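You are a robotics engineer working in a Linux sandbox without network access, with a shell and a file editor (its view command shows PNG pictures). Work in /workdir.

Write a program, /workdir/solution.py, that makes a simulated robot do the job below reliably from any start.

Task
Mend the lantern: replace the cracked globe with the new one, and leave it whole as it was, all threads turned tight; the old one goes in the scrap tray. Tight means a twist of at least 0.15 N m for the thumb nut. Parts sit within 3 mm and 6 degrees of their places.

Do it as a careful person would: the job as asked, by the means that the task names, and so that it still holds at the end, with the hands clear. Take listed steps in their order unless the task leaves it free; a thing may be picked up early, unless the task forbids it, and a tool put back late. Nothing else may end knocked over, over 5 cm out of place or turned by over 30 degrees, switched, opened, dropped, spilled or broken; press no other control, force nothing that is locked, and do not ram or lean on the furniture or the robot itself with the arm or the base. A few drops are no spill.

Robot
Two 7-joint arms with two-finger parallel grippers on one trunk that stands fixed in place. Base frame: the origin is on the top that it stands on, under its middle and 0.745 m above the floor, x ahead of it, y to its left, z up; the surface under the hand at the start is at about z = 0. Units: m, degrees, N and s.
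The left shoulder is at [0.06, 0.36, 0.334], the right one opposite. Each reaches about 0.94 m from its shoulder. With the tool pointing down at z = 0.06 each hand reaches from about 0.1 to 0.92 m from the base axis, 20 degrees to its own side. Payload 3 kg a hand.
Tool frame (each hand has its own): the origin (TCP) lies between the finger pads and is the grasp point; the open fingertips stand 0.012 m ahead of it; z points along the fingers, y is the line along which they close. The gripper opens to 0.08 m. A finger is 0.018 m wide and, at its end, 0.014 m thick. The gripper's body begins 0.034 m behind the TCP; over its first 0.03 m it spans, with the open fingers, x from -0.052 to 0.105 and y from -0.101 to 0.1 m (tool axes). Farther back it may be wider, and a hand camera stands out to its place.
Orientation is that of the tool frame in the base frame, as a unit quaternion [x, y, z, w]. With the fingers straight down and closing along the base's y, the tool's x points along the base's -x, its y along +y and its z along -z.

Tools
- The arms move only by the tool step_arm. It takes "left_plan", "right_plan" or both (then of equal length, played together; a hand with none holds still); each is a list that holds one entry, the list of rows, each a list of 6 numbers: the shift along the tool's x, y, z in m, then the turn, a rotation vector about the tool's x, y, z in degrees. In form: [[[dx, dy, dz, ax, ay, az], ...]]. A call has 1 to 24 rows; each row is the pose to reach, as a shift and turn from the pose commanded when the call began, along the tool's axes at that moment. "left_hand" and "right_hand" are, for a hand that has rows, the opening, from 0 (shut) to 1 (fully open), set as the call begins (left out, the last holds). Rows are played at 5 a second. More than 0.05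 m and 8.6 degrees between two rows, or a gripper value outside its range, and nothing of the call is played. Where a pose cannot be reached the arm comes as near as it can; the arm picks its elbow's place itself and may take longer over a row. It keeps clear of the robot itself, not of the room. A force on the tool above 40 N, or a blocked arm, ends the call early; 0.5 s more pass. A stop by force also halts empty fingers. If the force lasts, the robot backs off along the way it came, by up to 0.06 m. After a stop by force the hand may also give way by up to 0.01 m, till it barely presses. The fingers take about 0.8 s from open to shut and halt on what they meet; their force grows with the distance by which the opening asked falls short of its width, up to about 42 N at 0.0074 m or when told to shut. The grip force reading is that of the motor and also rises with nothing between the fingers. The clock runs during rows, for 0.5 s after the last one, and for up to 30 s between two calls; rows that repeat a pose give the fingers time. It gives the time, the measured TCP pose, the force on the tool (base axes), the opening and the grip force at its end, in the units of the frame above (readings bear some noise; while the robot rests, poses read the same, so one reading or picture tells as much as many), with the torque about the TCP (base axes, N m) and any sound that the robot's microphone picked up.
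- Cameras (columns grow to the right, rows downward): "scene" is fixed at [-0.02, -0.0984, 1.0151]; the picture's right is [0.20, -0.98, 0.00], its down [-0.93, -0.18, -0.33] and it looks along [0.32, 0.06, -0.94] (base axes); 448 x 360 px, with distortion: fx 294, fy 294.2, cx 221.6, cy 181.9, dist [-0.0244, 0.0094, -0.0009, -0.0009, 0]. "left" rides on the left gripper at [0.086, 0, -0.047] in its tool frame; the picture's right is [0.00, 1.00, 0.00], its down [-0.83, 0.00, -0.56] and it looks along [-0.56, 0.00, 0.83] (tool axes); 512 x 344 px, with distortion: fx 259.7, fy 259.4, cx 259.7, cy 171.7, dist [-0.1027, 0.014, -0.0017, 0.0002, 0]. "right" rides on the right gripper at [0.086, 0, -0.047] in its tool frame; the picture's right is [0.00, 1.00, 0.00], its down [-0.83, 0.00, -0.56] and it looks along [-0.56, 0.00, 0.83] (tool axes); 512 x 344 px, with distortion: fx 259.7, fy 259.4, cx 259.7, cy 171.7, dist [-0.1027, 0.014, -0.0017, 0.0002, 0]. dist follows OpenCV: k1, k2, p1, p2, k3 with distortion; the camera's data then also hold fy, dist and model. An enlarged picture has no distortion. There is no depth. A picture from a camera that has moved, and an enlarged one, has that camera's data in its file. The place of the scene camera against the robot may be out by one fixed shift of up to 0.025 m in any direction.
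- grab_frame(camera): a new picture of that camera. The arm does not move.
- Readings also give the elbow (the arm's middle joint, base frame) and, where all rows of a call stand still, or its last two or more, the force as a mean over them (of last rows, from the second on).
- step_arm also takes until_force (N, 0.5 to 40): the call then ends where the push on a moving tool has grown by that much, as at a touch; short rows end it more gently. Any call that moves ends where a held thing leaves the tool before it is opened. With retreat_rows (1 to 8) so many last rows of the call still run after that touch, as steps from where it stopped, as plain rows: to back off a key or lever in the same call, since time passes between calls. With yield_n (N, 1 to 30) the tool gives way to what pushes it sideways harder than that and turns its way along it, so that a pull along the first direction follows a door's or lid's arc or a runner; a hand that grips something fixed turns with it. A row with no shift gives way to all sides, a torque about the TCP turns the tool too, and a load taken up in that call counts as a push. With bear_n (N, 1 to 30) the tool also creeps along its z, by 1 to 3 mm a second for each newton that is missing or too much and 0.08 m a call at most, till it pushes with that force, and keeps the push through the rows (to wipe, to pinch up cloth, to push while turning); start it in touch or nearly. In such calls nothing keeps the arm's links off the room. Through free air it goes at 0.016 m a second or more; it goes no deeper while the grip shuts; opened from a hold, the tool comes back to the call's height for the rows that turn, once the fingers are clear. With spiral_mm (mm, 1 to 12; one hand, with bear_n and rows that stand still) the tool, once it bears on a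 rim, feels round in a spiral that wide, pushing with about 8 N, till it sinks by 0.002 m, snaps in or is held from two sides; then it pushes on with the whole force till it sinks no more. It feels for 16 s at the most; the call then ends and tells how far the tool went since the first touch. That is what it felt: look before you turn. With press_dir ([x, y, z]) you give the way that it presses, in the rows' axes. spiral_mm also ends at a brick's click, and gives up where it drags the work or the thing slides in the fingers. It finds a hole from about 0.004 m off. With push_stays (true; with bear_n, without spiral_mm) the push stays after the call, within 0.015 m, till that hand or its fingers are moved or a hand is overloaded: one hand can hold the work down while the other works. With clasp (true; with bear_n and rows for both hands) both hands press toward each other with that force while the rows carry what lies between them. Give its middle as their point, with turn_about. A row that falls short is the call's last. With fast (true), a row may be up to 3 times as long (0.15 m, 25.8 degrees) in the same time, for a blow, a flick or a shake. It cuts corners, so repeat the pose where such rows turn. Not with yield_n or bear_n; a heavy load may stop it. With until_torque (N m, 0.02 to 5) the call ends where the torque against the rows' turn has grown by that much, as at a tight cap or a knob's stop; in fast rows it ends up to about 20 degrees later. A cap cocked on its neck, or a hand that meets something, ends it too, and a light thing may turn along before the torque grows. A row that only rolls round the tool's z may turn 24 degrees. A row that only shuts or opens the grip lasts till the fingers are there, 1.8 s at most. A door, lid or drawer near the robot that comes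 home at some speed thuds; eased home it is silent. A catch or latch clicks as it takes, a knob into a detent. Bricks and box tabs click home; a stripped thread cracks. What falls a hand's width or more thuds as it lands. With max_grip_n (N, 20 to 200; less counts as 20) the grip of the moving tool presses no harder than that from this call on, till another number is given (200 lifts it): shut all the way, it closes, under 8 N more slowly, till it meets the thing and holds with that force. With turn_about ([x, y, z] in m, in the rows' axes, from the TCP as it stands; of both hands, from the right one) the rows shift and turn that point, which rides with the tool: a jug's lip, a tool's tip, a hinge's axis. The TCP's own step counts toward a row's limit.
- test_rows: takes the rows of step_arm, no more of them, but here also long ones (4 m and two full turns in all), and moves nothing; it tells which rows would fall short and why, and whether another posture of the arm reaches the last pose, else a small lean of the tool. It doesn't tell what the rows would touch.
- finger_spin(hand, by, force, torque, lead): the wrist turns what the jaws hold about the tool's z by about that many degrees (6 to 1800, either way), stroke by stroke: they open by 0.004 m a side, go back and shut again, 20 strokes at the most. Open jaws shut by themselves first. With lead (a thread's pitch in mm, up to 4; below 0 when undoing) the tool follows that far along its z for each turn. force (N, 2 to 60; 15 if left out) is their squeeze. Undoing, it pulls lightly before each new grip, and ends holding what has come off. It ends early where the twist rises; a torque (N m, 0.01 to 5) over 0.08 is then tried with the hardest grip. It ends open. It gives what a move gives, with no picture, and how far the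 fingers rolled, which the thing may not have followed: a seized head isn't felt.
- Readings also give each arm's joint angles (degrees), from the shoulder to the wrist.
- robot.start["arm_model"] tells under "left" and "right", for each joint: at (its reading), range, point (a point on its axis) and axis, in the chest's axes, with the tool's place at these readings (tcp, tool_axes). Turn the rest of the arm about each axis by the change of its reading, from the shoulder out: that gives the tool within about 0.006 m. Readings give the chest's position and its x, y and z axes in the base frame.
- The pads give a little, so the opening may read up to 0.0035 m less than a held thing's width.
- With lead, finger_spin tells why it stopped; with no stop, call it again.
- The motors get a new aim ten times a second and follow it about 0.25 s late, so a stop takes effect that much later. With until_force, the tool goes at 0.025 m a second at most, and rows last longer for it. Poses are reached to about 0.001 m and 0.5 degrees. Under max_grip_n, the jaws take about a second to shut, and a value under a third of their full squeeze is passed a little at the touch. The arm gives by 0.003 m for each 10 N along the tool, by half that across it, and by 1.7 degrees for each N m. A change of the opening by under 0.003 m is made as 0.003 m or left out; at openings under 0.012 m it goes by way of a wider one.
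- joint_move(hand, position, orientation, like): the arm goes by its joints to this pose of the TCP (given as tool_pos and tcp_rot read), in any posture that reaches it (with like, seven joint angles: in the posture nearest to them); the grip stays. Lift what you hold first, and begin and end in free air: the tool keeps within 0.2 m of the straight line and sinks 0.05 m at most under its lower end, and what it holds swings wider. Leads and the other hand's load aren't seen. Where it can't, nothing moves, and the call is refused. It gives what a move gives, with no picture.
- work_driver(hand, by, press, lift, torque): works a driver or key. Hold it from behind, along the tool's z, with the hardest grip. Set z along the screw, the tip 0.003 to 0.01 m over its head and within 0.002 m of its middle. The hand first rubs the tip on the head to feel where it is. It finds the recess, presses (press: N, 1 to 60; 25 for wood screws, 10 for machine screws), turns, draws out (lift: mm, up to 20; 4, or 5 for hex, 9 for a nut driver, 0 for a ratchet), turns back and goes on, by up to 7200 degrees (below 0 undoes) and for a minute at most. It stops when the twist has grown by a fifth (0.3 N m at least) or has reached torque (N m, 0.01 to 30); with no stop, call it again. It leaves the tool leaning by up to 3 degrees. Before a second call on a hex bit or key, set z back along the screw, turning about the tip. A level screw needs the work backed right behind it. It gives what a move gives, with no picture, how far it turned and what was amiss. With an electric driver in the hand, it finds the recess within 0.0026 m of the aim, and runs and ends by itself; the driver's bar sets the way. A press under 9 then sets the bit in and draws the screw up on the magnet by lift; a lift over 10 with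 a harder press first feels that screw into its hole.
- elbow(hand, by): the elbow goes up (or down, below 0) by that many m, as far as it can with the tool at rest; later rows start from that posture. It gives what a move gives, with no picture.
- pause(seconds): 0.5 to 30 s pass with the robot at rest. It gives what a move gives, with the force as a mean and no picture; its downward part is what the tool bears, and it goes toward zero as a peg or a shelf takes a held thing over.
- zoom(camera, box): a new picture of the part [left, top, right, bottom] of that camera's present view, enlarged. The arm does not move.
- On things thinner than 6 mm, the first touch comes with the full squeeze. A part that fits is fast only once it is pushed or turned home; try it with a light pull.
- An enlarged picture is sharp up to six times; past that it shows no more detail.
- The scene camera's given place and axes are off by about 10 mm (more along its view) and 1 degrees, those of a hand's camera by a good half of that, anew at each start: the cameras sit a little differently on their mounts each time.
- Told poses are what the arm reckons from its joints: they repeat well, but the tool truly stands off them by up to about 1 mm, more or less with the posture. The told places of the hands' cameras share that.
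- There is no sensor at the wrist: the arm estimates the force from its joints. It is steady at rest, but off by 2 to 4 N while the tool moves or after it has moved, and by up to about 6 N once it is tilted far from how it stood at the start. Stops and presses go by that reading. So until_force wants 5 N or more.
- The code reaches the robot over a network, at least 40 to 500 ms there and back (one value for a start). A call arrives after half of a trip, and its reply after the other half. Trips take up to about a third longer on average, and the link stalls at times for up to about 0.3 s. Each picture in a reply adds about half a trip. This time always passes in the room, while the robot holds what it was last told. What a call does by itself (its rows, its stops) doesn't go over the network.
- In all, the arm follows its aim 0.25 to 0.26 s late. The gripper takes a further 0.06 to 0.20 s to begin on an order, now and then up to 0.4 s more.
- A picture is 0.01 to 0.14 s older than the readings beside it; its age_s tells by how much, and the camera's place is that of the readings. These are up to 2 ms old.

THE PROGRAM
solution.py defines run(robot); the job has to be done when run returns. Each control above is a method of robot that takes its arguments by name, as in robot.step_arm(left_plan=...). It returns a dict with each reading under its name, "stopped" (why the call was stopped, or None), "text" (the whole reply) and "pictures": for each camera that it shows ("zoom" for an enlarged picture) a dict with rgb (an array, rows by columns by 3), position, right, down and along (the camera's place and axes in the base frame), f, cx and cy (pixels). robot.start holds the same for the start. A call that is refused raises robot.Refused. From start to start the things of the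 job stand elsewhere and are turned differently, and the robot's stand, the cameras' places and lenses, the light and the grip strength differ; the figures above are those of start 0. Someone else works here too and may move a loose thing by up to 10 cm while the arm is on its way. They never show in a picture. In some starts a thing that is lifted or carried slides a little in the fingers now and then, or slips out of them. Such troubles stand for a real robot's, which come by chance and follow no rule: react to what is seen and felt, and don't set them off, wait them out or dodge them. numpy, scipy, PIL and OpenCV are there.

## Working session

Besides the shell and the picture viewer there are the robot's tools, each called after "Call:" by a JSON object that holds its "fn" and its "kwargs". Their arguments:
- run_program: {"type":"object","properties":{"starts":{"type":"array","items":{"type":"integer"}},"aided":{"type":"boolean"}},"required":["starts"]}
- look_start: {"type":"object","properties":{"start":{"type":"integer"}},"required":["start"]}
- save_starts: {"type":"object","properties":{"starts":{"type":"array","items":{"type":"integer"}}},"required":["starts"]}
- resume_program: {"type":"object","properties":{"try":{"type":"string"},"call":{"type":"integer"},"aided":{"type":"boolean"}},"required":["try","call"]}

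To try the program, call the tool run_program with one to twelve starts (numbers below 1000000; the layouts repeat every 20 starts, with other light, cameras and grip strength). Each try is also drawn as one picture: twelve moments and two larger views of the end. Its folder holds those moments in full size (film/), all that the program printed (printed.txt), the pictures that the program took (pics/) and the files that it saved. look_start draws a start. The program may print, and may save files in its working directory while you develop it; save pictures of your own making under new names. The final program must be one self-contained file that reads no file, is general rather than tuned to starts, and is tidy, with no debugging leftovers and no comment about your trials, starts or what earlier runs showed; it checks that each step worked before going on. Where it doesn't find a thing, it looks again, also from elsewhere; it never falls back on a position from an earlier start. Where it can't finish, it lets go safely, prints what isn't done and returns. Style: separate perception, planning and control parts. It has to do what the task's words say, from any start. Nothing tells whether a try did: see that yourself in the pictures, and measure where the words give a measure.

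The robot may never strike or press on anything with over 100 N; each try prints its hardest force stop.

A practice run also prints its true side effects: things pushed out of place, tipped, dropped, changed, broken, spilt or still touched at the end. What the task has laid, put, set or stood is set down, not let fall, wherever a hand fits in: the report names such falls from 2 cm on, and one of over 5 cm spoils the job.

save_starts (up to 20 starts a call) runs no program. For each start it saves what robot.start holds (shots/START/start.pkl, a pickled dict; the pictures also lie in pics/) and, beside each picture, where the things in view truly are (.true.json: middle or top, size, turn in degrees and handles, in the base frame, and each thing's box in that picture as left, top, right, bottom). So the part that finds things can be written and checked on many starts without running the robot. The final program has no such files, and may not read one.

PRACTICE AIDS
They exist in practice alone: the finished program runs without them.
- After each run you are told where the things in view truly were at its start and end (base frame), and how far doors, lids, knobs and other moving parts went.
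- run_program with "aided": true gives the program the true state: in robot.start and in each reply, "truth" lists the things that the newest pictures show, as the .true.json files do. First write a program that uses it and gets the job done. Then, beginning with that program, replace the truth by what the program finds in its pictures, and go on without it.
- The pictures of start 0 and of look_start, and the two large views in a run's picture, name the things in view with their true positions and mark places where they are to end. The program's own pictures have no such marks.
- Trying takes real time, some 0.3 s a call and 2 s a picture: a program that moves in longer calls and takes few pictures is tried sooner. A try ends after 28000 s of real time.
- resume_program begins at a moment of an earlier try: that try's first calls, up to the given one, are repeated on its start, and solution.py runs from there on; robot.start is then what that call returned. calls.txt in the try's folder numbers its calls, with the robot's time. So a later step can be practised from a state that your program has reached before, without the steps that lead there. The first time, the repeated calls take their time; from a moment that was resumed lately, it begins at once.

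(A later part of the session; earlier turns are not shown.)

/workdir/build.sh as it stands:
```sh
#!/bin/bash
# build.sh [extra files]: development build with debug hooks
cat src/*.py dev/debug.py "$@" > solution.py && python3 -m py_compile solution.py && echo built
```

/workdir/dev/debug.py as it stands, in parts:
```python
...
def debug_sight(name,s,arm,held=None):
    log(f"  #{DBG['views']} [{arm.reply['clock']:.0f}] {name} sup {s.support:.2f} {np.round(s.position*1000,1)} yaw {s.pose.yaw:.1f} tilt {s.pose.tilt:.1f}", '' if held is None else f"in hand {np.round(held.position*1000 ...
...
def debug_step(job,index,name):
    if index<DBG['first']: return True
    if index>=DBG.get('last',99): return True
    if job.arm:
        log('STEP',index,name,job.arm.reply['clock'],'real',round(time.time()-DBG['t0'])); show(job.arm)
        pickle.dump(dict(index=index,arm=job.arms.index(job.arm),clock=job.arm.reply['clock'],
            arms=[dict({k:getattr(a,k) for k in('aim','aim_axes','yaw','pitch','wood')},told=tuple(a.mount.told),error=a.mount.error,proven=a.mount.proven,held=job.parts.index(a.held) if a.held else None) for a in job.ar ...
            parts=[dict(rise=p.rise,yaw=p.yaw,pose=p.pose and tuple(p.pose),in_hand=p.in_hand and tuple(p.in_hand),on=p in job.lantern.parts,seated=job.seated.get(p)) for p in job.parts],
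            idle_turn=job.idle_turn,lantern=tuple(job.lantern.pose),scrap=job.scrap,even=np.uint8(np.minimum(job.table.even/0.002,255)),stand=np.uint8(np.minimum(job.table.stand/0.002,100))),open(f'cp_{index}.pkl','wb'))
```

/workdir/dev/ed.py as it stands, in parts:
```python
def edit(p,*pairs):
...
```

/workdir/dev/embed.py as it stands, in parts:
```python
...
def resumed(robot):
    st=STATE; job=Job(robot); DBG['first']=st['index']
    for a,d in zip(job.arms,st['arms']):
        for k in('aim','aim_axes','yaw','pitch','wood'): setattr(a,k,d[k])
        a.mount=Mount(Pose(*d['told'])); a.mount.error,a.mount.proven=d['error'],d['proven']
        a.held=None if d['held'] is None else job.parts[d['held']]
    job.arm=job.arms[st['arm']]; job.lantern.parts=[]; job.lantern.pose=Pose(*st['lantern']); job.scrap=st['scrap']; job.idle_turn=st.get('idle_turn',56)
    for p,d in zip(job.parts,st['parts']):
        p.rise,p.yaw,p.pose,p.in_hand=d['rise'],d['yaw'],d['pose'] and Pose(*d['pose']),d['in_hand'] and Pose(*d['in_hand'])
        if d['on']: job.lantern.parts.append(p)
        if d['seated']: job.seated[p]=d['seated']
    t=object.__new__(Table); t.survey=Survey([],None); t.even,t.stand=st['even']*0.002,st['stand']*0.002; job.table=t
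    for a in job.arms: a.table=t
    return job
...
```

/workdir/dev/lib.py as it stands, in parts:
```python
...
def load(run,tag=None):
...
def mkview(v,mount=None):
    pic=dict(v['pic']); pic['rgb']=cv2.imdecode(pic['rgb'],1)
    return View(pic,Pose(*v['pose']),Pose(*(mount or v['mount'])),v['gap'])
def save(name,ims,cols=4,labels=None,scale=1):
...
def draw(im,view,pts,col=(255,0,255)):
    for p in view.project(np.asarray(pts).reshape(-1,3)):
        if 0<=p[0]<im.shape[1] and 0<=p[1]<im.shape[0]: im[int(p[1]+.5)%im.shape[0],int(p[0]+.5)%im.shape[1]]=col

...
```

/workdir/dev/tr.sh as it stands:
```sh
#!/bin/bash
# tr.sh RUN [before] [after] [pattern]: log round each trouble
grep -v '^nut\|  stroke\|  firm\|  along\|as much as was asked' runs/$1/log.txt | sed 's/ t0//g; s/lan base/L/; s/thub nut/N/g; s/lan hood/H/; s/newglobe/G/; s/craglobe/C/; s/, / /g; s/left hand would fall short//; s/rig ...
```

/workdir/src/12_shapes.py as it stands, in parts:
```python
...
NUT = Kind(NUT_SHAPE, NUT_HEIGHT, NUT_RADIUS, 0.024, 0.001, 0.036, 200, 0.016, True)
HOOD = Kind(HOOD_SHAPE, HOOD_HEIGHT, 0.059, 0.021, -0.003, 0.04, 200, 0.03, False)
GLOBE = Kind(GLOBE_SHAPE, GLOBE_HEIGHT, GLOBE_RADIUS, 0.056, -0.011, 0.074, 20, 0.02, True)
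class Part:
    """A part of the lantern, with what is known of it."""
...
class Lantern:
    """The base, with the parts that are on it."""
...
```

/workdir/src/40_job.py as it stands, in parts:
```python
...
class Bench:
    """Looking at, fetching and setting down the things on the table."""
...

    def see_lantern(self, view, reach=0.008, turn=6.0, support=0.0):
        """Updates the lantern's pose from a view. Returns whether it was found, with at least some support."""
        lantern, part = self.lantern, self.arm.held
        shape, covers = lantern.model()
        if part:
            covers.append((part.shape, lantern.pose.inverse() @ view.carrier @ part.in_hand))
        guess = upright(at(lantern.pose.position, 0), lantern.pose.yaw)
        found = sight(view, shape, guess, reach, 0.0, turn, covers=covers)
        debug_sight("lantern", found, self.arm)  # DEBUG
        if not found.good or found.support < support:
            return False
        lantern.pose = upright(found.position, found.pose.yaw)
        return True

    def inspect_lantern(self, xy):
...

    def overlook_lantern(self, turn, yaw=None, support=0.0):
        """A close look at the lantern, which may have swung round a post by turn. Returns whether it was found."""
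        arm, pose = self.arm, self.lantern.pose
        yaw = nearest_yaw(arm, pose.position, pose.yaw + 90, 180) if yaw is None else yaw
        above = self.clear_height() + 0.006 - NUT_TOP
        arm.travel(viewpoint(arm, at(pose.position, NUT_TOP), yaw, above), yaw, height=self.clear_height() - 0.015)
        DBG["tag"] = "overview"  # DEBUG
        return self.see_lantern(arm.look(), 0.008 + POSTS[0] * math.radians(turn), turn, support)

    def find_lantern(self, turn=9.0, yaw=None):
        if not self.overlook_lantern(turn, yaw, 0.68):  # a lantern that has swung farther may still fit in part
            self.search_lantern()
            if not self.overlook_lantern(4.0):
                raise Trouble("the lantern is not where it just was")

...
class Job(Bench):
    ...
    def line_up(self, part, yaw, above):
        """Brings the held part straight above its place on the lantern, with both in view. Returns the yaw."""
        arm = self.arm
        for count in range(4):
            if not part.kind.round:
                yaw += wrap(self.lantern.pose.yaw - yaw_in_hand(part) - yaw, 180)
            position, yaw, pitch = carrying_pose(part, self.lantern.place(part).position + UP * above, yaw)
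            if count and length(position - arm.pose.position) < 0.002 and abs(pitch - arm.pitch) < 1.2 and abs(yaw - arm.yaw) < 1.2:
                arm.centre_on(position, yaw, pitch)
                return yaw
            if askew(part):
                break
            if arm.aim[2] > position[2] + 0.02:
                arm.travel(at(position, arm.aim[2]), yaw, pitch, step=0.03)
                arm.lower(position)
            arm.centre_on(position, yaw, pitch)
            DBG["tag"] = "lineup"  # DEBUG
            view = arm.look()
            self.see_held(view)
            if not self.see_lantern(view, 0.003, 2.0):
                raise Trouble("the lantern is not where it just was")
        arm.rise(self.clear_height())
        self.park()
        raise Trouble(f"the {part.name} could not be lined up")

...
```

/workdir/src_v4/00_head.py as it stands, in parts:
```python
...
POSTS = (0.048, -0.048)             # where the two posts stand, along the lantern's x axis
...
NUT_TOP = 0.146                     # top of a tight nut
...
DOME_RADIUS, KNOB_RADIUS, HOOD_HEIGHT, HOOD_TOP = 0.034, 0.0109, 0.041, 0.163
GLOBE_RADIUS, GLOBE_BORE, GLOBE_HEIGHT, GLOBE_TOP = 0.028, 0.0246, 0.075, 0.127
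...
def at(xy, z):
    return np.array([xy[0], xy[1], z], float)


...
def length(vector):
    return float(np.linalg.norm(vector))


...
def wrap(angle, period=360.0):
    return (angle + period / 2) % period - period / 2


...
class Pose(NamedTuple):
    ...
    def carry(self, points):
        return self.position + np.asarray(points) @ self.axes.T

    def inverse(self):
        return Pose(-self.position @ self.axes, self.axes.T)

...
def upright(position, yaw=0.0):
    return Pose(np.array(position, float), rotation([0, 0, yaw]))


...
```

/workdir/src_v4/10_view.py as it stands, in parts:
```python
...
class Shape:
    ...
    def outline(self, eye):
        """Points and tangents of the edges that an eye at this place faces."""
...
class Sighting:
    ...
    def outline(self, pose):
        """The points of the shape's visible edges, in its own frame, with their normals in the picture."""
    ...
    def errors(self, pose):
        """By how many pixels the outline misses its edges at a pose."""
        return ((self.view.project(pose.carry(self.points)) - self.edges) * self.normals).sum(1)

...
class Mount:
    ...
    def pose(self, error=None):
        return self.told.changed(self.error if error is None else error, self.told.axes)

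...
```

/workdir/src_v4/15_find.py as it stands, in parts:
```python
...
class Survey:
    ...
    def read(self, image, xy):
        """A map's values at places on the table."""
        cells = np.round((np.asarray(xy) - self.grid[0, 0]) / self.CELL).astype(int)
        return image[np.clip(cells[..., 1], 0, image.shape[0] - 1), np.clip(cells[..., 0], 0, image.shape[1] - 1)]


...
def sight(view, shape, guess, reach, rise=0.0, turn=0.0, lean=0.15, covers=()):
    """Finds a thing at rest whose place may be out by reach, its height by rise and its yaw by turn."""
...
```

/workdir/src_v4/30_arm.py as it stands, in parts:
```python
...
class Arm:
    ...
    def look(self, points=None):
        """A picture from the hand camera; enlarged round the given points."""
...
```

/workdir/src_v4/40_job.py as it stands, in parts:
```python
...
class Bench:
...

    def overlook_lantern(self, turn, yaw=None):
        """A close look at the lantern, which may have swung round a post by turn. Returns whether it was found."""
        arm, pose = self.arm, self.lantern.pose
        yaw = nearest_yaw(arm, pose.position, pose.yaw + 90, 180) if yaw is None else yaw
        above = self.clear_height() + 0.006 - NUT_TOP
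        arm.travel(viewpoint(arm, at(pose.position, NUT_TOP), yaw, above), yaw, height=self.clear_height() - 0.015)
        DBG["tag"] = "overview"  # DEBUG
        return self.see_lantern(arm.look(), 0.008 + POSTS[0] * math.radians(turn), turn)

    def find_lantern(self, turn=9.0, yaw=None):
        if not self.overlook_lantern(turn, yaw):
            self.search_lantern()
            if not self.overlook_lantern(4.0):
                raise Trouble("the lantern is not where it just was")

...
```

```bash
cd /workdir && python3 - <<'EOF'
from dev.ed import edit
edit('src/40_job.py',
('''    def see_lantern(self, view, reach=0.008, turn=6.0, support=0.0):
        """Updates the lantern's pose from a view. Returns whether it was found, with at least some support."""
''','''    def see_lantern(self, view, *ranges):
        """Updates the lantern's pose from a view. Returns whether it was found.

        It is sought within ranges of (shift, turn), one after the other while the fit is doubtful.
        """
'''),
('''        guess = upright(at(lantern.pose.position, 0), lantern.pose.yaw)
        found = sight(view, shape, guess, reach, 0.0, turn, covers=covers)
        debug_sight("lantern", found, self.arm)  # DEBUG
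        if not found.good or found.support < support:
            return False
        lantern.pose = upright(found.position, found.pose.yaw)
        return True
''','''        guess, sightings = upright(at(lantern.pose.position, 0), lantern.pose.yaw), []
        for reach, turn in ranges:
            if all(sighting.support < 0.7 for sighting in sightings):
                sightings.append(sight(view, shape, guess, reach, 0.0, turn, covers=covers))
        found = max(sightings, key=lambda sighting: sighting.support)
        debug_sight("lantern", found, self.arm)  # DEBUG
        if found.good:
            lantern.pose = upright(found.position, found.pose.yaw)
        return found.good
'''),
('''    def overlook_lantern(self, turn, yaw=None, support=0.0):''','''    def overlook_lantern(self, turn, yaw=None):'''),
('''        return self.see_lantern(arm.look(), 0.008 + POSTS[0] * math.radians(turn), turn, support)''',
 '''        return self.see_lantern(arm.look(), (0.008 + POSTS[0] * math.radians(turn), turn), (0.036, 40.0))'''),
('''        if not self.overlook_lantern(turn, yaw, 0.68):  # a lantern that has swung farther may still fit in part
''','''        if not self.overlook_lantern(turn, yaw):
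'''),
('''self.see_lantern(view, 0.003, 2.0)''','''self.see_lantern(view, (0.003, 2.0))'''),
)
edit('dev/debug.py',(",seated=job.seated.get(p)",""))
edit('dev/embed.py',("        if d['seated']: job.seated[p]=d['seated']\n",""))
EOF
grep -n "see_lantern" src/*; sed -n '/^def sight(/,/^def sight_held/p' src/15_find.py; cat dev/debug.py
```

```text
src/40_job.py:127:    def see_lantern(self, view, *ranges):
src/40_job.py:178:        return self.see_lantern(arm.look(), (0.008 + POSTS[0] * math.radians(turn), turn), (0.036, 40.0))
src/40_job.py:660:            if not self.see_lantern(view, (0.003, 2.0)):
def sight(view, shape, guess, reach, rise=0.0, turn=0.0, lean=0.15, covers=()):
    """Finds a thing at rest whose place may be out by reach, its height by rise and its yaw by turn."""
    spread = (0.003, 0.003, max(rise, 0.0004), lean, lean, 3.0 if turn else 0.0)
    found = []
    for share in (0, 0.4, 1):
        sighting = Sighting(view, shape, guess, spread, covers=covers)
        if share:
            sighting.home_in(share * reach, share * rise, share * turn)
        found.append(sighting.fit())
        if sighting.support > 0.85:
            break
    return max(found, key=lambda sighting: sighting.support)


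def sight_held(view, part):

import pickle, time, os, copy
np.set_printoptions(precision=4, suppress=True, linewidth=220)
DBG = dict(views=0, quiet=True, tag='', first=0, t0=time.time())
def log(*a):
    with open('log.txt','a') as f: print(*a,file=f)
def debug_move(arm, stop):
    r = arm.reply
    extra = {k: v for k, v in r.items() if k not in ('text', 'truth', 'pictures', 'clock','stopped') and not k.startswith(('left_', 'right_', 'chest', 'head pan', 'right joints', 'left joints','stopped in','stops so far')) and v is not None}
    if DBG['quiet'] and not stop and not extra: return
    p, R = arm.pose
    log(f"  ~[{r['clock']:.1f}] {arm.name[0]} {p} yaw {arm.yaw:.0f} err {np.round((p-arm.aim)*1000,1)} F {arm.reading('ft_force')} Tz {arm.reading('ft_torque')[2]} gap {arm.gap} q7 {arm.reading('joint angles')[6]} {str(stop or '')[:110]} {extra or ''}")
def debug_view(arm, picture):
    DBG['views'] += 1
    pic = dict(picture); pic['rgb'] = cv2.imencode('.png', np.asarray(picture['rgb']))[1]
    with open('views.pkl', 'ab') as f:
        pickle.dump(dict(n=DBG['views'], tag=DBG['tag'], hand=arm.name, pic=pic, pose=tuple(arm.pose), mount=tuple(arm.mount.pose()), gap=arm.gap, clock=arm.reply['clock'], truth=arm.reply.get('truth'), wood=arm.wood), f)
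def debug_sight(name,s,arm,held=None):
    log(f"  #{DBG['views']} [{arm.reply['clock']:.0f}] {name} sup {s.support:.2f} {np.round(s.position*1000,1)} yaw {s.pose.yaw:.1f} tilt {s.pose.tilt:.1f}", '' if held is None else f"in hand {np.round(held.position*1000,1)} pitch {math.degrees(math.atan2(held.axes[0,2],-held.axes[2,2])):.1f} gap {arm.gap}")
def truth(arm, *names):
    return [o for o in arm.reply.get('truth', []) if (o['name'] in names or not names) and 'centre' in o]
def show(arm, *names):
    if 'truth' in arm.reply: log('   truth', ' | '.join(f"{o['name'][:3]+o['name'][-5:]} {o.get('centre')} {o.get('yaw')} t{o.get('tilt')}" for o in truth(arm, *(names or ('thumb nut','lantern base','lantern hood','new globe','cracked globe')))))
def debug_scores(x): log('   scores',np.round(x,2))
def debug_resume(robot):
    return resumed(robot) if 'resumed' in globals() else None
def debug_step(job,index,name):
    if index<DBG['first']: return True
    if index>=DBG.get('last',99): return True
    if job.arm:
        log('STEP',index,name,job.arm.reply['clock'],'real',round(time.time()-DBG['t0'])); show(job.arm)
        pickle.dump(dict(index=index,arm=job.arms.index(job.arm),clock=job.arm.reply['clock'],
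            arms=[dict({k:getattr(a,k) for k in('aim','aim_axes','yaw','pitch','wood')},told=tuple(a.mount.told),error=a.mount.error,proven=a.mount.proven,held=job.parts.index(a.held) if a.held else None) for a in job.arms],
            parts=[dict(rise=p.rise,yaw=p.yaw,pose=p.pose and tuple(p.pose),in_hand=p.in_hand and tuple(p.in_hand),on=p in job.lantern.parts) for p in job.parts],
            idle_turn=job.idle_turn,lantern=tuple(job.lantern.pose),scrap=job.scrap,even=np.uint8(np.minimum(job.table.even/0.002,255)),stand=np.uint8(np.minimum(job.table.stand/0.002,100))),open(f'cp_{index}.pkl','wb'))
```

```bash
cd /workdir && cat > dev/t38.py <<'EOF'
# overview sightings from a guess that is off by a swing round a nut
exec(open('/workdir/dev/lib.py').read())
import time,types
LAST=[]
def debug_sight(name,s,arm,held=None): LAST.append(s)
def bench(v):
    b=Bench.__new__(Bench)
    b.nuts=[Part("thumb nut", NUT, "brass", x, NUT_TOP) for x in POSTS]; b.hood=Part("hood",HOOD,"paint",0,HOOD_TOP); b.old=Part("g",GLOBE,"brass",0,GLOBE_TOP)
    T=[o for o in v['truth'] if 'centre' in o]; L=[o for o in T if o['name']=='lantern base'][0]
    pose=upright(at(L['centre'],0),L['yaw']); parts=[]; held=None; tool=Pose(*v['pose'])
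    for o in T:
        p={'thumb nut':None,'lantern hood':b.hood,'new globe':b.old,'cracked globe':b.old}.get(o['name'],0)
        if p==0: continue
        top=at(o['centre'],o['foot_top_z'][1]); loc=pose.inverse().carry(top)
        if length(top-tool.position)<0.02:
            k=p or Part("thumb nut", NUT, "brass", 0, NUT_TOP); held=Part('h',k.kind,'',0,0); held.in_hand=tool.inverse()@upright(top,o['yaw']); continue
        p=p or b.nuts[int(loc[0]<0)]
        if length((loc-p.seat)[:2])<0.004 and abs(loc[2]-p.seat[2])<0.008: parts.append(p); p.rise=max(loc[2]-p.seat[2],0)*(p.kind is NUT)
    b.lantern=Lantern(parts); b.arm=types.SimpleNamespace(held=held)
    return b,pose
rng=np.random.default_rng(0); res=[]
for run in sys.argv[1:]:
    vs=[v for v in load(run,'overview') if any(o['name']=='lantern base' and o['tilt']==0 for o in v['truth'])]
    for v in vs[::3]:
        for swing in (0,28,-20):
            b,pose=bench(v); post=pose.carry([POSTS[rng.integers(2)],0,0])
            g=upright(post)@upright([0,0,0],swing)@upright(-post)@pose
            b.lantern.pose=g; t=time.process_time()
            ok=b.see_lantern(mkview(v),(0.008+0.048*math.radians(9),9),(0.036,40.0))
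            e=wrap(b.lantern.pose.yaw-pose.yaw); res.append((swing,ok,abs(e)<2.5,time.process_time()-t))
            if not ok or abs(e)>2.5: print(run,v['n'],swing,ok,round(LAST[-1].support,2),round(e,1),b.arm.held and b.arm.held.kind.height)
for s in (0,28,-20):
    r=[x for x in res if x[0]==s]; print(s,len(r),'right',sum(x[1] and x[2] for x in r),'wrong accepted',sum(x[1] and not x[2] for x in r),'cpu',round(max(x[3] for x in r),1))
EOF
(python3 dev/t38.py 041_start406 038_start200 > my/t38a.txt 2>&1 &  python3 dev/t38.py 041_start401 027_start115 027_start114 > my/t38b.txt 2>&1; wait); cat my/t38a.txt my/t38b.txt
```

```text
041_start406 80 28 True 0.81 39.9 None
041_start406 151 28 False 0.55 28.0 0.014
041_start406 151 -20 True 0.8 -19.5 0.014
041_start406 157 -20 True 0.8 -18.9 0.014
038_start200 128 28 True 0.6 42.7 0.075
0 23 right 23 wrong accepted 0 cpu 1.3
28 23 right 20 wrong accepted 2 cpu 1.4
-20 23 right 21 wrong accepted 2 cpu 1.3
041_start401 101 28 False 0.47 28.0 0.075
041_start401 118 28 True 0.63 2.5 None
041_start401 148 28 True 0.75 35.5 0.014
041_start401 148 -20 True 0.64 -3.2 0.014
027_start115 149 -20 True 0.55 4.3 0.014
027_start114 101 -20 True 0.6 -20.0 0.075
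0 33 right 33 wrong accepted 0 cpu 1.2
28 33 right 30 wrong accepted 2 cpu 1.4
-20 33 right 30 wrong accepted 3 cpu 1.4
```

```bash
cd /workdir && cat > dev/t39.py <<'EOF'
src=open('/workdir/dev/t38.py').read(); exec(src[:src.index('rng=')])
ims=[];lab=[]
for run,n,swing in (('041_start406',80,28),('041_start406',151,-20),('041_start401',148,28),('027_start114',101,-20)):
    v=[v for v in load(run,'overview') if v['n']==n][0]
    for k in (0,1):
        b,pose=bench(v); post=pose.carry([POSTS[k],0,0])
        b.lantern.pose=upright(post)@upright([0,0,0],swing)@upright(-post)@pose
        b.see_lantern(mkview(v),(0.008+0.048*math.radians(9),9),(0.036,40.0)); s=LAST[-1]
        e=wrap(s.pose.yaw-pose.yaw); print(run,n,k,round(s.support,2),round(e,1),np.round((s.position-pose.position)*1000),len(s.points),len(b.lantern.parts))
        if abs(e)>3:
            im=np.clip(s.view.rgb,0,255).astype(np.uint8).copy(); pts,_=s.outline(s.pose); draw(im,s.view,s.pose.carry(pts)); draw(im,s.view,s.pose.carry(s.points[np.abs(s.errors(s.pose))<0.7]),(0,255,255)); ims.append(im); lab.append(f'{run} {n} {s.support:.2f}')
save('my/t39.png',ims,cols=2,labels=lab,scale=1.3)
EOF
python3 dev/t39.py
```

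```text
041_start406 80 0 0.82 0.0 [ 0. -0.  0.] 435 3
041_start406 80 1 0.81 39.9 [12. 30. -0.] 177 3
041_start406 151 0 0.8 -19.5 [15.  3.  0.] 175 3
041_start406 151 1 0.86 -0.2 [-1. -0.  1.] 295 3
041_start401 148 0 0.81 0.1 [ 0. -1. -1.] 500 3
041_start401 148 1 0.75 35.5 [30. -1. -0.] 211 3
027_start114 101 0 0.86 0.1 [ 1. -0. -0.] 759 0
027_start114 101 1 0.6 -20.0 [ 0. -0.  0.] 447 0
```

View /workdir/my/t39.png

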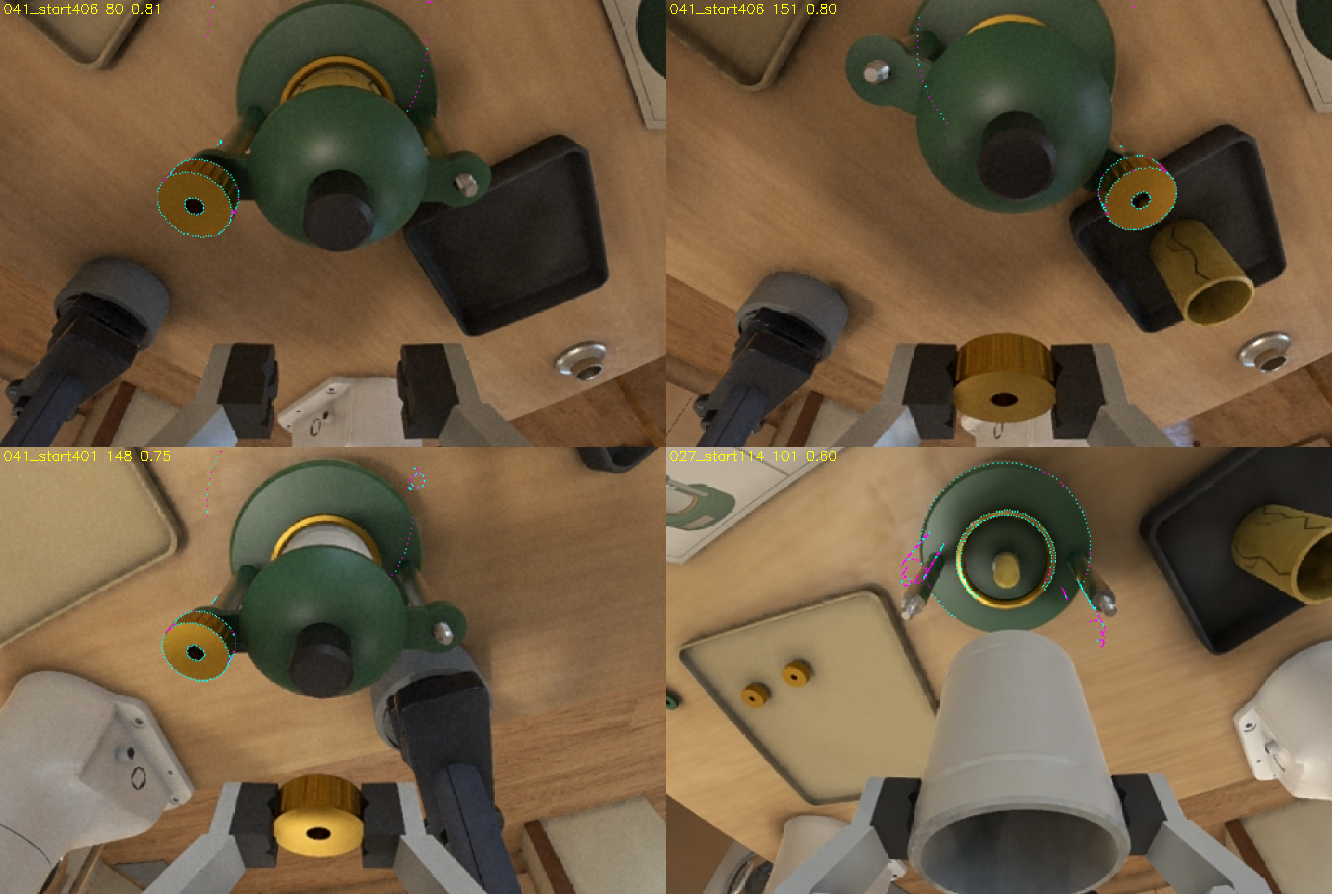

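```bash
cd /workdir && python3 - <<'EOF'
from dev.ed import edit
edit('src/40_job.py',
('''    def see_lantern(self, view, *ranges):
        """Updates the lantern's pose from a view. Returns whether it was found.

        It is sought within ranges of (shift, turn), one after the other while the fit is doubtful.
        """
''','''    def see_lantern(self, view, reach, turn, sure=False):
        """Updates the lantern's pose from a view. Returns whether it was found; with sure, only by a fit beyond doubt."""
'''),
('''        guess, sightings = upright(at(lantern.pose.position, 0), lantern.pose.yaw), []
        for reach, turn in ranges:
            if all(sighting.support < 0.7 for sighting in sightings):
                sightings.append(sight(view, shape, guess, reach, 0.0, turn, covers=covers))
        found = max(sightings, key=lambda sighting: sighting.support)
        debug_sight("lantern", found, self.arm)  # DEBUG
        if found.good:
            lantern.pose = upright(found.position, found.pose.yaw)
        return found.good
''','''        guess = upright(at(lantern.pose.position, 0), lantern.pose.yaw)
        found = sight(view, shape, guess, reach, 0.0, turn, covers=covers)
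        debug_sight("lantern", found, self.arm)  # DEBUG
        if not found.good or (sure and found.support < 0.68):
            return False
        lantern.pose = upright(found.position, found.pose.yaw)
        return True
'''),
('''    def overlook_lantern(self, turn, yaw=None):''','''    def overlook_lantern(self, turn, yaw=None, sure=False):'''),
('''        return self.see_lantern(arm.look(), (0.008 + POSTS[0] * math.radians(turn), turn), (0.036, 40.0))''',
 '''        return self.see_lantern(arm.look(), 0.008 + POSTS[0] * math.radians(turn), turn, sure)'''),
('''    def find_lantern(self, turn=9.0, yaw=None):
        if not self.overlook_lantern(turn, yaw):
''','''    def find_lantern(self, turn=9.0, yaw=None):
        """Where it has swung far round a nut, that nut still fits its old pose; so with a nut on it the fit has to be sure."""
        if not self.overlook_lantern(turn, yaw, any(nut in self.lantern.parts for nut in self.nuts)):
'''),
('''self.see_lantern(view, (0.003, 2.0))''','''self.see_lantern(view, 0.003, 2.0)'''),
)
EOF
diff src_v4/40_job.py src/40_job.py; ./build.sh
```

```text
10a11
> HEIGHT_DOUBT = 0.0008       # by so much the camera may misjudge a part's height; a nut's counted turns are finer
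126,127c127,128
<     def see_lantern(self, view, reach=0.008, turn=6.0):
<         """Updates the lantern's pose from a view. Returns whether it was found."""
---
>     def see_lantern(self, view, reach, turn, sure=False):
>         """Updates the lantern's pose from a view. Returns whether it was found; with sure, only by a fit beyond doubt."""
135,137c136,139
<         if found.good:
<             lantern.pose = upright(found.position, found.pose.yaw)
<         return found.good
---
>         if not found.good or (sure and found.support < 0.68):
>             return False
>         lantern.pose = upright(found.position, found.pose.yaw)
>         return True
164c166
<     def overlook_lantern(self, turn, yaw=None):
---
>     def overlook_lantern(self, turn, yaw=None, sure=False):
171c173
<         return self.see_lantern(arm.look(), 0.008 + POSTS[0] * math.radians(turn), turn)
---
>         return self.see_lantern(arm.look(), 0.008 + POSTS[0] * math.radians(turn), turn, sure)
174c176,177
<         if not self.overlook_lantern(turn, yaw):
---
>         """Where it has swung far round a nut, that nut still fits its old pose; so with a nut on it the fit has to be sure."""
>         if not self.overlook_lantern(turn, yaw, any(nut in self.lantern.parts for nut in self.nuts)):
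199c202,203
<             part.pose, part.rise = None, max(pose.position[2] - seat.position[2], 0.0)
---
>             part.pose, rise = None, max(pose.position[2] - seat.position[2], 0.0)
>             part.rise = rise if abs(rise - part.rise) > 2 * HEIGHT_DOUBT else part.rise
433,436d436
<     def __init__(self, robot):
<         super().__init__(robot)
<         self.seated = {}        # for each nut, the height at which the camera saw its top while it was tight
< 
448c448
<         """Looks at a nut between the fingers. Updates its height and the lantern's place, and returns its top."""
---
>         """Looks at a nut between the fingers, and returns its top. Updates the lantern's place, and a rise that is clearly wrong."""
456,457c456,458
<         rise = found.position[2] - self.seated.setdefault(nut, found.position[2])
<         nut.rise += (rise - nut.rise) * (0.35 if abs(rise - nut.rise) < 0.0006 else 1)
---
>         miss = found.position[2] - NUT_TOP - nut.rise
>         rise = miss + nut.rise  # DEBUG
>         nut.rise += (miss - np.clip(miss, -HEIGHT_DOUBT, HEIGHT_DOUBT)) / 2
492c493
<         nut.rise = float(np.clip(nut.rise + THREAD_PITCH * turn / 360, 0, THREAD_LENGTH))
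---
>         nut.count(turn)
499c500
<             first, middle = nut.rise, self.square(middle)
---
>             first, yaw, middle = nut.rise, self.lantern.pose.yaw, self.square(middle)
502c503,506
<                 top, left = self.see_nut(nut, 0.004), 360 * sense * (goal - nut.rise) / THREAD_PITCH
---
>                 last, top = self.lantern.place(nut).position, self.see_nut(nut, 0.004)
>                 if count and length((top - last)[:2]) > 0.003:          # the lantern may have swung round
>                     break
>                 left = 360 * sense * (goal - nut.rise) / THREAD_PITCH
508c512
<                 if nut.rise < THREAD_LENGTH - THREAD_PITCH / 2:
---
>                 if top[2] < NUT_TOP + THREAD_LENGTH - THREAD_PITCH / 2:
516a521,523
>             if sense < 0 and nut.rise < 2 * HEIGHT_DOUBT and wrap(yaw - self.lantern.pose.yaw) > 10:
>                 nut.rise = 0.0                                          # it is on its seat
>                 return
563a571
>             nut.count(-TWIST_STEP)
574,575c582,583
<         middle, left = self.face_nut(nut), 300 + 360 * nut.rise / THREAD_PITCH
<         while left > 0:
---
>         middle, left, swing = self.face_nut(nut), 360 * (nut.rise + 2 * HEIGHT_DOUBT) / THREAD_PITCH, 0.0
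>         while left > 0 and swing < 2.5 and nut.twist <= FINGER_TIGHT:
577c585
<             left -= max(self.firm_stroke(nut, self.square(middle)), 20)
---
>             left -= self.firm_stroke(nut, self.square(middle))
579,586c587,592
<             stuck = wrap(before - self.lantern.pose.yaw) > 2.5 or left <= 0
<             log("twist", stuck, nut.twist, nut.rise); show(self.arm, "thumb nut", "lantern base")  # DEBUG
<             if nut.rise > 0.0005:
<                 nut.twist = 0.0
<             elif nut.twist > (TIGHT if stuck else FINGER_TIGHT):
<                 print(f"A nut is tight, at about {nut.twist:.2f} N m.")
<                 return
<         raise Trouble("a nut does not get tight")
---
>             swing = wrap(before - self.lantern.pose.yaw)
>             log("twist", swing, nut.twist, nut.rise); show(self.arm, "thumb nut", "lantern base")  # DEBUG
>         if nut.rise > THREAD_PITCH / 2 or nut.twist < TIGHT:
>             nut.twist = 0.0
>             raise Trouble("a nut does not get tight")
>         print(f"A nut is tight, at about {nut.twist:.2f} N m.")
687c693
<         self.spin(nut, -1, 0.0004)
---
>         self.spin(nut, -1, 0.0003)
built
```

Call:
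{"fn": "run_program", "kwargs": {"starts": [406,401,200], "aided": true}}

```text
start 406: the program ran to its end; ended at 979 s after 575 calls; force stops 0; side effects: none; picture: runs/042_start406/film.png
truly, at the start (base frame, m): lantern base middle [0.31, -0.005, 0.071], turned -47.0 degrees; new globe middle [0.225, 0.221, 0.042], turned 135.0 degrees; lantern hood middle [0.31, -0.005, 0.143], turned -47.0 degrees; thumb nut middle [0.278, 0.03, 0.139], turned -47.0 degrees; thumb nut middle [0.343, -0.04, 0.139], turned -47.0 degrees; cracked globe middle [0.31, -0.005, 0.09], turned -47.0 degrees; scrap tray top [0.336, -0.206, 0.004], turned -99.0 degrees; leaflet middle [0.575, 0.03, 0.133], turned -90.0 degrees; scrap tray middle [0.336, -0.206, 0.015], turned -99.0 degrees; blue pyjama shorts middle [0.846, -0.001, 0.034], its own corners (two of the hem, then the upper outer ends) [[0.892, -0.011, 0.001], [0.883, 0.118, 0.001], [0.779, 0.117, 0.006], [0.753, -0.031, 0.002]], the middle of its top edge [0.826, 0.075, 0.001], 18% lying open; parts tray middle [0.327, 0.242, 0.008], turned -90.0 degrees
truly, at the end (base frame, m): lantern base middle [0.311, -0.006, 0.071], turned -42.0 degrees; new globe middle [0.311, -0.005, 0.09], turned 153.0 degrees; lantern hood middle [0.311, -0.005, 0.143], turned 138.0 degrees; thumb nut middle [0.447, -0.335, 0.007], turned -9.0 degrees; thumb nut middle [0.472, 0.373, 0.007], turned -114.0 degrees; cracked globe middle [0.333, -0.212, 0.042], turned -120.0 degrees; scrap tray top [0.336, -0.206, 0.004], turned -99.0 degrees; leaflet middle [0.575, 0.03, 0.133], turned -90.0 degrees; parts tray middle [0.327, 0.242, 0.008], turned -90.0 degrees
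Trouble: the thumb nut slipped out of the fingers
Trouble: the thumb nut was not found
Trouble: the thumb nut was not found
Trouble: the thumb nut was not found
Trouble: the thumb nut was not found
Trouble: the thumb nut was not found
Not done: screw on the first nut; screw on the second nut; tighten the second nut; tighten the first nut; take the hands away

start 401: the program ran to its end; ended at 1492 s after 1017 calls; force stops 0; side effects: none; picture: runs/042_start401/film.png
truly, at the start (base frame, m): lantern base middle [0.145, 0.04, 0.071], turned -111.0 degrees; new globe middle [0.342, 0.221, 0.042], turned -135.0 degrees; lantern hood middle [0.145, 0.04, 0.143], turned -111.0 degrees; thumb nut middle [0.162, 0.085, 0.139], turned -111.0 degrees; thumb nut middle [0.127, -0.005, 0.139], turned -111.0 degrees; cracked globe middle [0.145, 0.04, 0.09], turned -111.0 degrees; scrap tray top [0.246, -0.189, 0.004], turned -63.0 degrees; leaflet middle [0.573, 0.054, 0.133], turned -89.0 degrees; parts tray middle [0.307, 0.268, 0.008], turned -86.0 degrees; blue pyjama shorts middle [0.846, -0.001, 0.034], its own corners (two of the hem, then the upper outer ends) [[0.892, -0.011, 0.001], [0.883, 0.118, 0.001], [0.779, 0.117, 0.006], [0.753, -0.031, 0.002]], the middle of its top edge [0.826, 0.075, 0.001], 18% lying open
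truly, at the end (base frame, m): lantern base middle [0.147, 0.043, 0.071], turned -116.0 degrees; new globe middle [0.147, 0.043, 0.09], turned 169.0 degrees; lantern hood middle [0.146, 0.044, 0.143], turned -116.0 degrees; thumb nut middle [0.168, 0.086, 0.139], turned 57.0 degrees; thumb nut middle [0.126, 0.0, 0.139], turned 82.0 degrees; cracked globe middle [0.242, -0.193, 0.042], turned -120.0 degrees; scrap tray top [0.246, -0.189, 0.004], turned -63.0 degrees; scrap tray middle [0.246, -0.189, 0.015], turned -63.0 degrees; leaflet middle [0.573, 0.054, 0.133], turned -89.0 degrees
Trouble: the new globe is not where it just was
A nut is tight, at about 0.24 N m.
A nut is tight, at about 0.23 N m.
The lantern is mended.

start 200: the program ran to its end; ended at 1385 s after 955 calls; force stops 0; side effects: none; picture: runs/042_start200/film.png
truly, at the start (base frame, m): lantern base middle [0.147, -0.097, 0.071], turned -145.0 degrees; new globe middle [0.246, 0.236, 0.042], turned 124.0 degrees; lantern hood middle [0.147, -0.097, 0.143], turned -145.0 degrees; thumb nut middle [0.187, -0.07, 0.139], turned -145.0 degrees; thumb nut middle [0.108, -0.124, 0.139], turned -145.0 degrees; cracked globe middle [0.147, -0.097, 0.09], turned -145.0 degrees; scrap tray top [0.305, -0.3, 0.004], turned -107.0 degrees; leaflet middle [0.579, -0.188, 0.133], turned -80.0 degrees; small tier middle [0.33, -0.57, 0.013], turned -93.0 degrees; blue pyjama shorts middle [0.846, -0.101, 0.034], its own corners (two of the hem, then the upper outer ends) [[0.892, -0.112, 0.001], [0.883, 0.018, 0.001], [0.779, 0.017, 0.006], [0.753, -0.131, 0.002]], the middle of its top edge [0.826, -0.026, 0.001], 18% lying open; scrap tray middle [0.305, -0.3, 0.015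], turned -107.0 degrees
truly, at the end (base frame, m): lantern base middle [0.143, -0.099, 0.071], turned -161.0 degrees; new globe middle [0.143, -0.099, 0.09], turned -96.0 degrees; lantern hood middle [0.143, -0.099, 0.143], turned -161.0 degrees; thumb nut middle [0.188, -0.083, 0.139], turned 25.0 degrees; thumb nut middle [0.097, -0.114, 0.139], turned 17.0 degrees; cracked globe middle [0.312, -0.31, 0.042], turned -120.0 degrees; scrap tray top [0.305, -0.3, 0.004], turned -107.0 degrees; small tier middle [0.33, -0.57, 0.013], turned -93.0 degrees; parts tray middle [0.316, 0.195, 0.008], turned -95.0 degrees
A nut is tight, at about 0.24 N m.
A nut is tight, at about 0.36 N m.
The lantern is mended.
```

```bash
cd /workdir; dev/tr.sh 042_start406 12 14 "slipped" | head -60; python3 - <<'EOF'
exec(open('/workdir/dev/lib.py').read())
vs=load('042_start406')
for v in vs[-32:]:
    print(v['n'],v['tag'],v['hand'],round(v['clock']),np.round(v['pose'][0],3),[(o['centre'],o['tilt']) for o in v['truth'] if o['name']=='thumb nut'])
EOF
```

```text
  #111 [786] lantern sup 0.78 [311.3  -6.2  -0.4] yaw -41.3 tilt 0.0 
  #112 [797] held hood sup 0.67 [311.4  -5.4 162.3] yaw 138.6 tilt 0.1 in hand [-0.1  0.2 -2.7] pitch -0.3 gap 0.0208
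down hood True -0.3 [-1.9  0.4  1.2]
  #113 [801] hood sup 0.80 [311.7  -5.2 162.4] yaw -41.2 tilt 0.1 
STEP 7 screw on the first nut 801.2 real 929
   truth L [0.311 -0.006 0.071] -42.0 | G [0.311 -0.005 0.09] 153.0 | H [0.311 -0.005 0.143] 138.0 | N [0.447 -0.335 0.007] -9.0 | N [0.446 0.417 0.007] 169.0 | C [0.333 -0.212 0.042] -120.0
  #114 [814] thumb nut sup 0.87 [446.6 415.9  13.4] yaw -29.9 tilt 0.0 
grip thumb nut [0.4466 0.4159] (np.float64(-30.0) 0.0)
  #115 [831] thumb nut sup 0.89 [446.  415.8  13.9] yaw -29.9 tilt 0.1 
pull thumb nut [-0.5 -0.5 -2.3] 0.0237
pull thumb nut [-0.6 -0.7 -2.8] 0.0237
  ~[842.2] l [0.4461 0.4158 0.1439] yaw -30 err [  0.1  -0.  -56.1] F [1.1 -0.2 -2.5] Tz 0.03 gap 0.0 q7 -35.8 stopped in row 4 (left hand): the held thing left the tool; the commanded pose is now the measured one 
TROUBLE the thumb nut slipped out of the fingers 842.2 
   truth L [0.311 -0.006 0.071] -42.0 | G [0.311 -0.005 0.09] 153.0 | H [0.311 -0.005 0.143] 138.0 | N [0.447 -0.335 0.007] -9.0 | N [0.472 0.373 0.007] -114.0 t180 | C [0.333 -0.212 0.042] -120.0
  #116 [847] thumb nut sup 0.35 [445.2 422.4  17.7] yaw 0.0 tilt 0.0 
   scores [0.94 0.92 0.45 0.42 0.31]
  #120 [860] thumb nut sup 0.83 [472.3 372.1   9.3] yaw -0.0 tilt 0.0 
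   over the stand [   0.325    -0.2607    0.2    -120.        0.    ] 0.008
   over the stand [   0.325    -0.2607    0.2    -120.        0.    ] 0.008
  #121 [867] thumb nut sup 0.39 [ 338.8 -232.    19.3] yaw 0.0 tilt 0.0 
TROUBLE the thumb nut was not found 867.2 
   truth L [0.311 -0.006 0.071] -42.0 | G [0.311 -0.005 0.09] 153.0 | H [0.311 -0.005 0.143] 138.0 | N [0.447 -0.335 0.007] -9.0 | N [0.472 0.373 0.007] -114.0 t180 | C [0.333 -0.212 0.042] -120.0
  #122 [875] thumb nut sup 0.39 [448.4 396.9  21.2] yaw -0.0 tilt 0.0 
   scores [0.95 0.92 0.53 0.48]
  #126 [888] thumb nut sup 0.82 [472.1 372.2   9.5] yaw -0.0 tilt 0.0 
   over the stand [   0.321    -0.2607    0.2    -120.        0.    ] 0.008
   over the stand [   0.321    -0.2607    0.2    -120.        0.    ] 0.008
114 part left 814 [0.452 0.411 0.199] [([0.447, -0.335, 0.007], 0), ([0.446, 0.417, 0.007], 0)]
115 part left 831 [0.447 0.415 0.048] [([0.447, -0.335, 0.007], 0), ([0.446, 0.417, 0.007], 0)]
116 part left 847 [0.454 0.41  0.2  ] [([0.447, -0.335, 0.007], 0), ([0.472, 0.373, 0.007], 180)]
117 survey left 850 [0.36 0.28 0.45] [([0.447, -0.335, 0.007], 0), ([0.472, 0.373, 0.007], 180)]
118 survey left 852 [0.36 0.01 0.45] [([0.447, -0.335, 0.007], 0), ([0.472, 0.373, 0.007], 180)]
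119 survey left 855 [ 0.36  -0.25   0.449] [([0.447, -0.335, 0.007], 0), ([0.472, 0.373, 0.007], 180)]
120 part left 860 [0.483 0.364 0.201] [([0.447, -0.335, 0.007], 0), ([0.472, 0.373, 0.007], 180)]
121 part left 867 [ 0.326 -0.261  0.2  ] [([0.447, -0.335, 0.007], 0), ([0.472, 0.373, 0.007], 180)]
122 part left 875 [0.455 0.41  0.2  ] [([0.447, -0.335, 0.007], 0), ([0.472, 0.373, 0.007], 180)]
123 survey left 877 [0.38 0.37 0.45] [([0.447, -0.335, 0.007], 0), ([0.472, 0.373, 0.007], 180)]
124 survey left 881 [0.38  0.101 0.45 ] [([0.447, -0.335, 0.007], 0), ([0.472, 0.373, 0.007], 180)]
125 survey left 883 [ 0.38 -0.16  0.45] [([0.447, -0.335, 0.007], 0), ([0.472, 0.373, 0.007], 180)]
126 part left 888 [0.48  0.363 0.199] [([0.447, -0.335, 0.007], 0), ([0.472, 0.373, 0.007], 180)]
127 part left 894 [ 0.319 -0.26   0.201] [([0.447, -0.335, 0.007], 0), ([0.472, 0.373, 0.007], 180)]
128 part left 902 [0.456 0.41  0.201] [([0.447, -0.335, 0.007], 0), ([0.472, 0.373, 0.007], 180)]
129 survey left 905 [0.351 0.33  0.45 ] [([0.447, -0.335, 0.007], 0), ([0.472, 0.373, 0.007], 180)]
130 survey left 908 [0.35  0.06  0.451] [([0.447, -0.335, 0.007], 0), ([0.472, 0.373, 0.007], 180)]
131 survey left 910 [ 0.35  -0.2    0.451] [([0.447, -0.335, 0.007], 0), ([0.472, 0.373, 0.007], 180)]
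132 part left 915 [0.478 0.363 0.199] [([0.447, -0.335, 0.007], 0), ([0.472, 0.373, 0.007], 180)]
133 part left 921 [ 0.333 -0.273  0.2  ] [([0.447, -0.335, 0.007], 0), ([0.472, 0.373, 0.007], 180)]
134 part left 928 [0.455 0.411 0.2  ] [([0.447, -0.335, 0.007], 0), ([0.472, 0.373, 0.007], 180)]
135 survey left 931 [0.36  0.28  0.449] [([0.447, -0.335, 0.007], 0), ([0.472, 0.373, 0.007], 180)]
136 survey left 934 [0.361 0.01  0.451] [([0.447, -0.335, 0.007], 0), ([0.472, 0.373, 0.007], 180)]
137 survey left 936 [ 0.361 -0.25   0.451] [([0.447, -0.335, 0.007], 0), ([0.472, 0.373, 0.007], 180)]
138 part left 941 [0.482 0.363 0.198] [([0.447, -0.335, 0.007], 0), ([0.472, 0.373, 0.007], 180)]
139 part left 947 [ 0.329 -0.262  0.202] [([0.447, -0.335, 0.007], 0), ([0.472, 0.373, 0.007], 180)]
140 part left 954 [0.455 0.411 0.198] [([0.447, -0.335, 0.007], 0), ([0.472, 0.373, 0.007], 180)]
141 survey left 957 [0.38  0.369 0.449] [([0.447, -0.335, 0.007], 0), ([0.472, 0.373, 0.007], 180)]
142 survey left 960 [0.38  0.101 0.45 ] [([0.447, -0.335, 0.007], 0), ([0.472, 0.373, 0.007], 180)]
143 survey left 963 [ 0.379 -0.16   0.45 ] [([0.447, -0.335, 0.007], 0), ([0.472, 0.373, 0.007], 180)]
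144 part left 967 [0.482 0.363 0.199] [([0.447, -0.335, 0.007], 0), ([0.472, 0.373, 0.007], 180)]
145 part left 973 [ 0.326 -0.261  0.2  ] [([0.447, -0.335, 0.007], 0), ([0.472, 0.373, 0.007], 180)]
```

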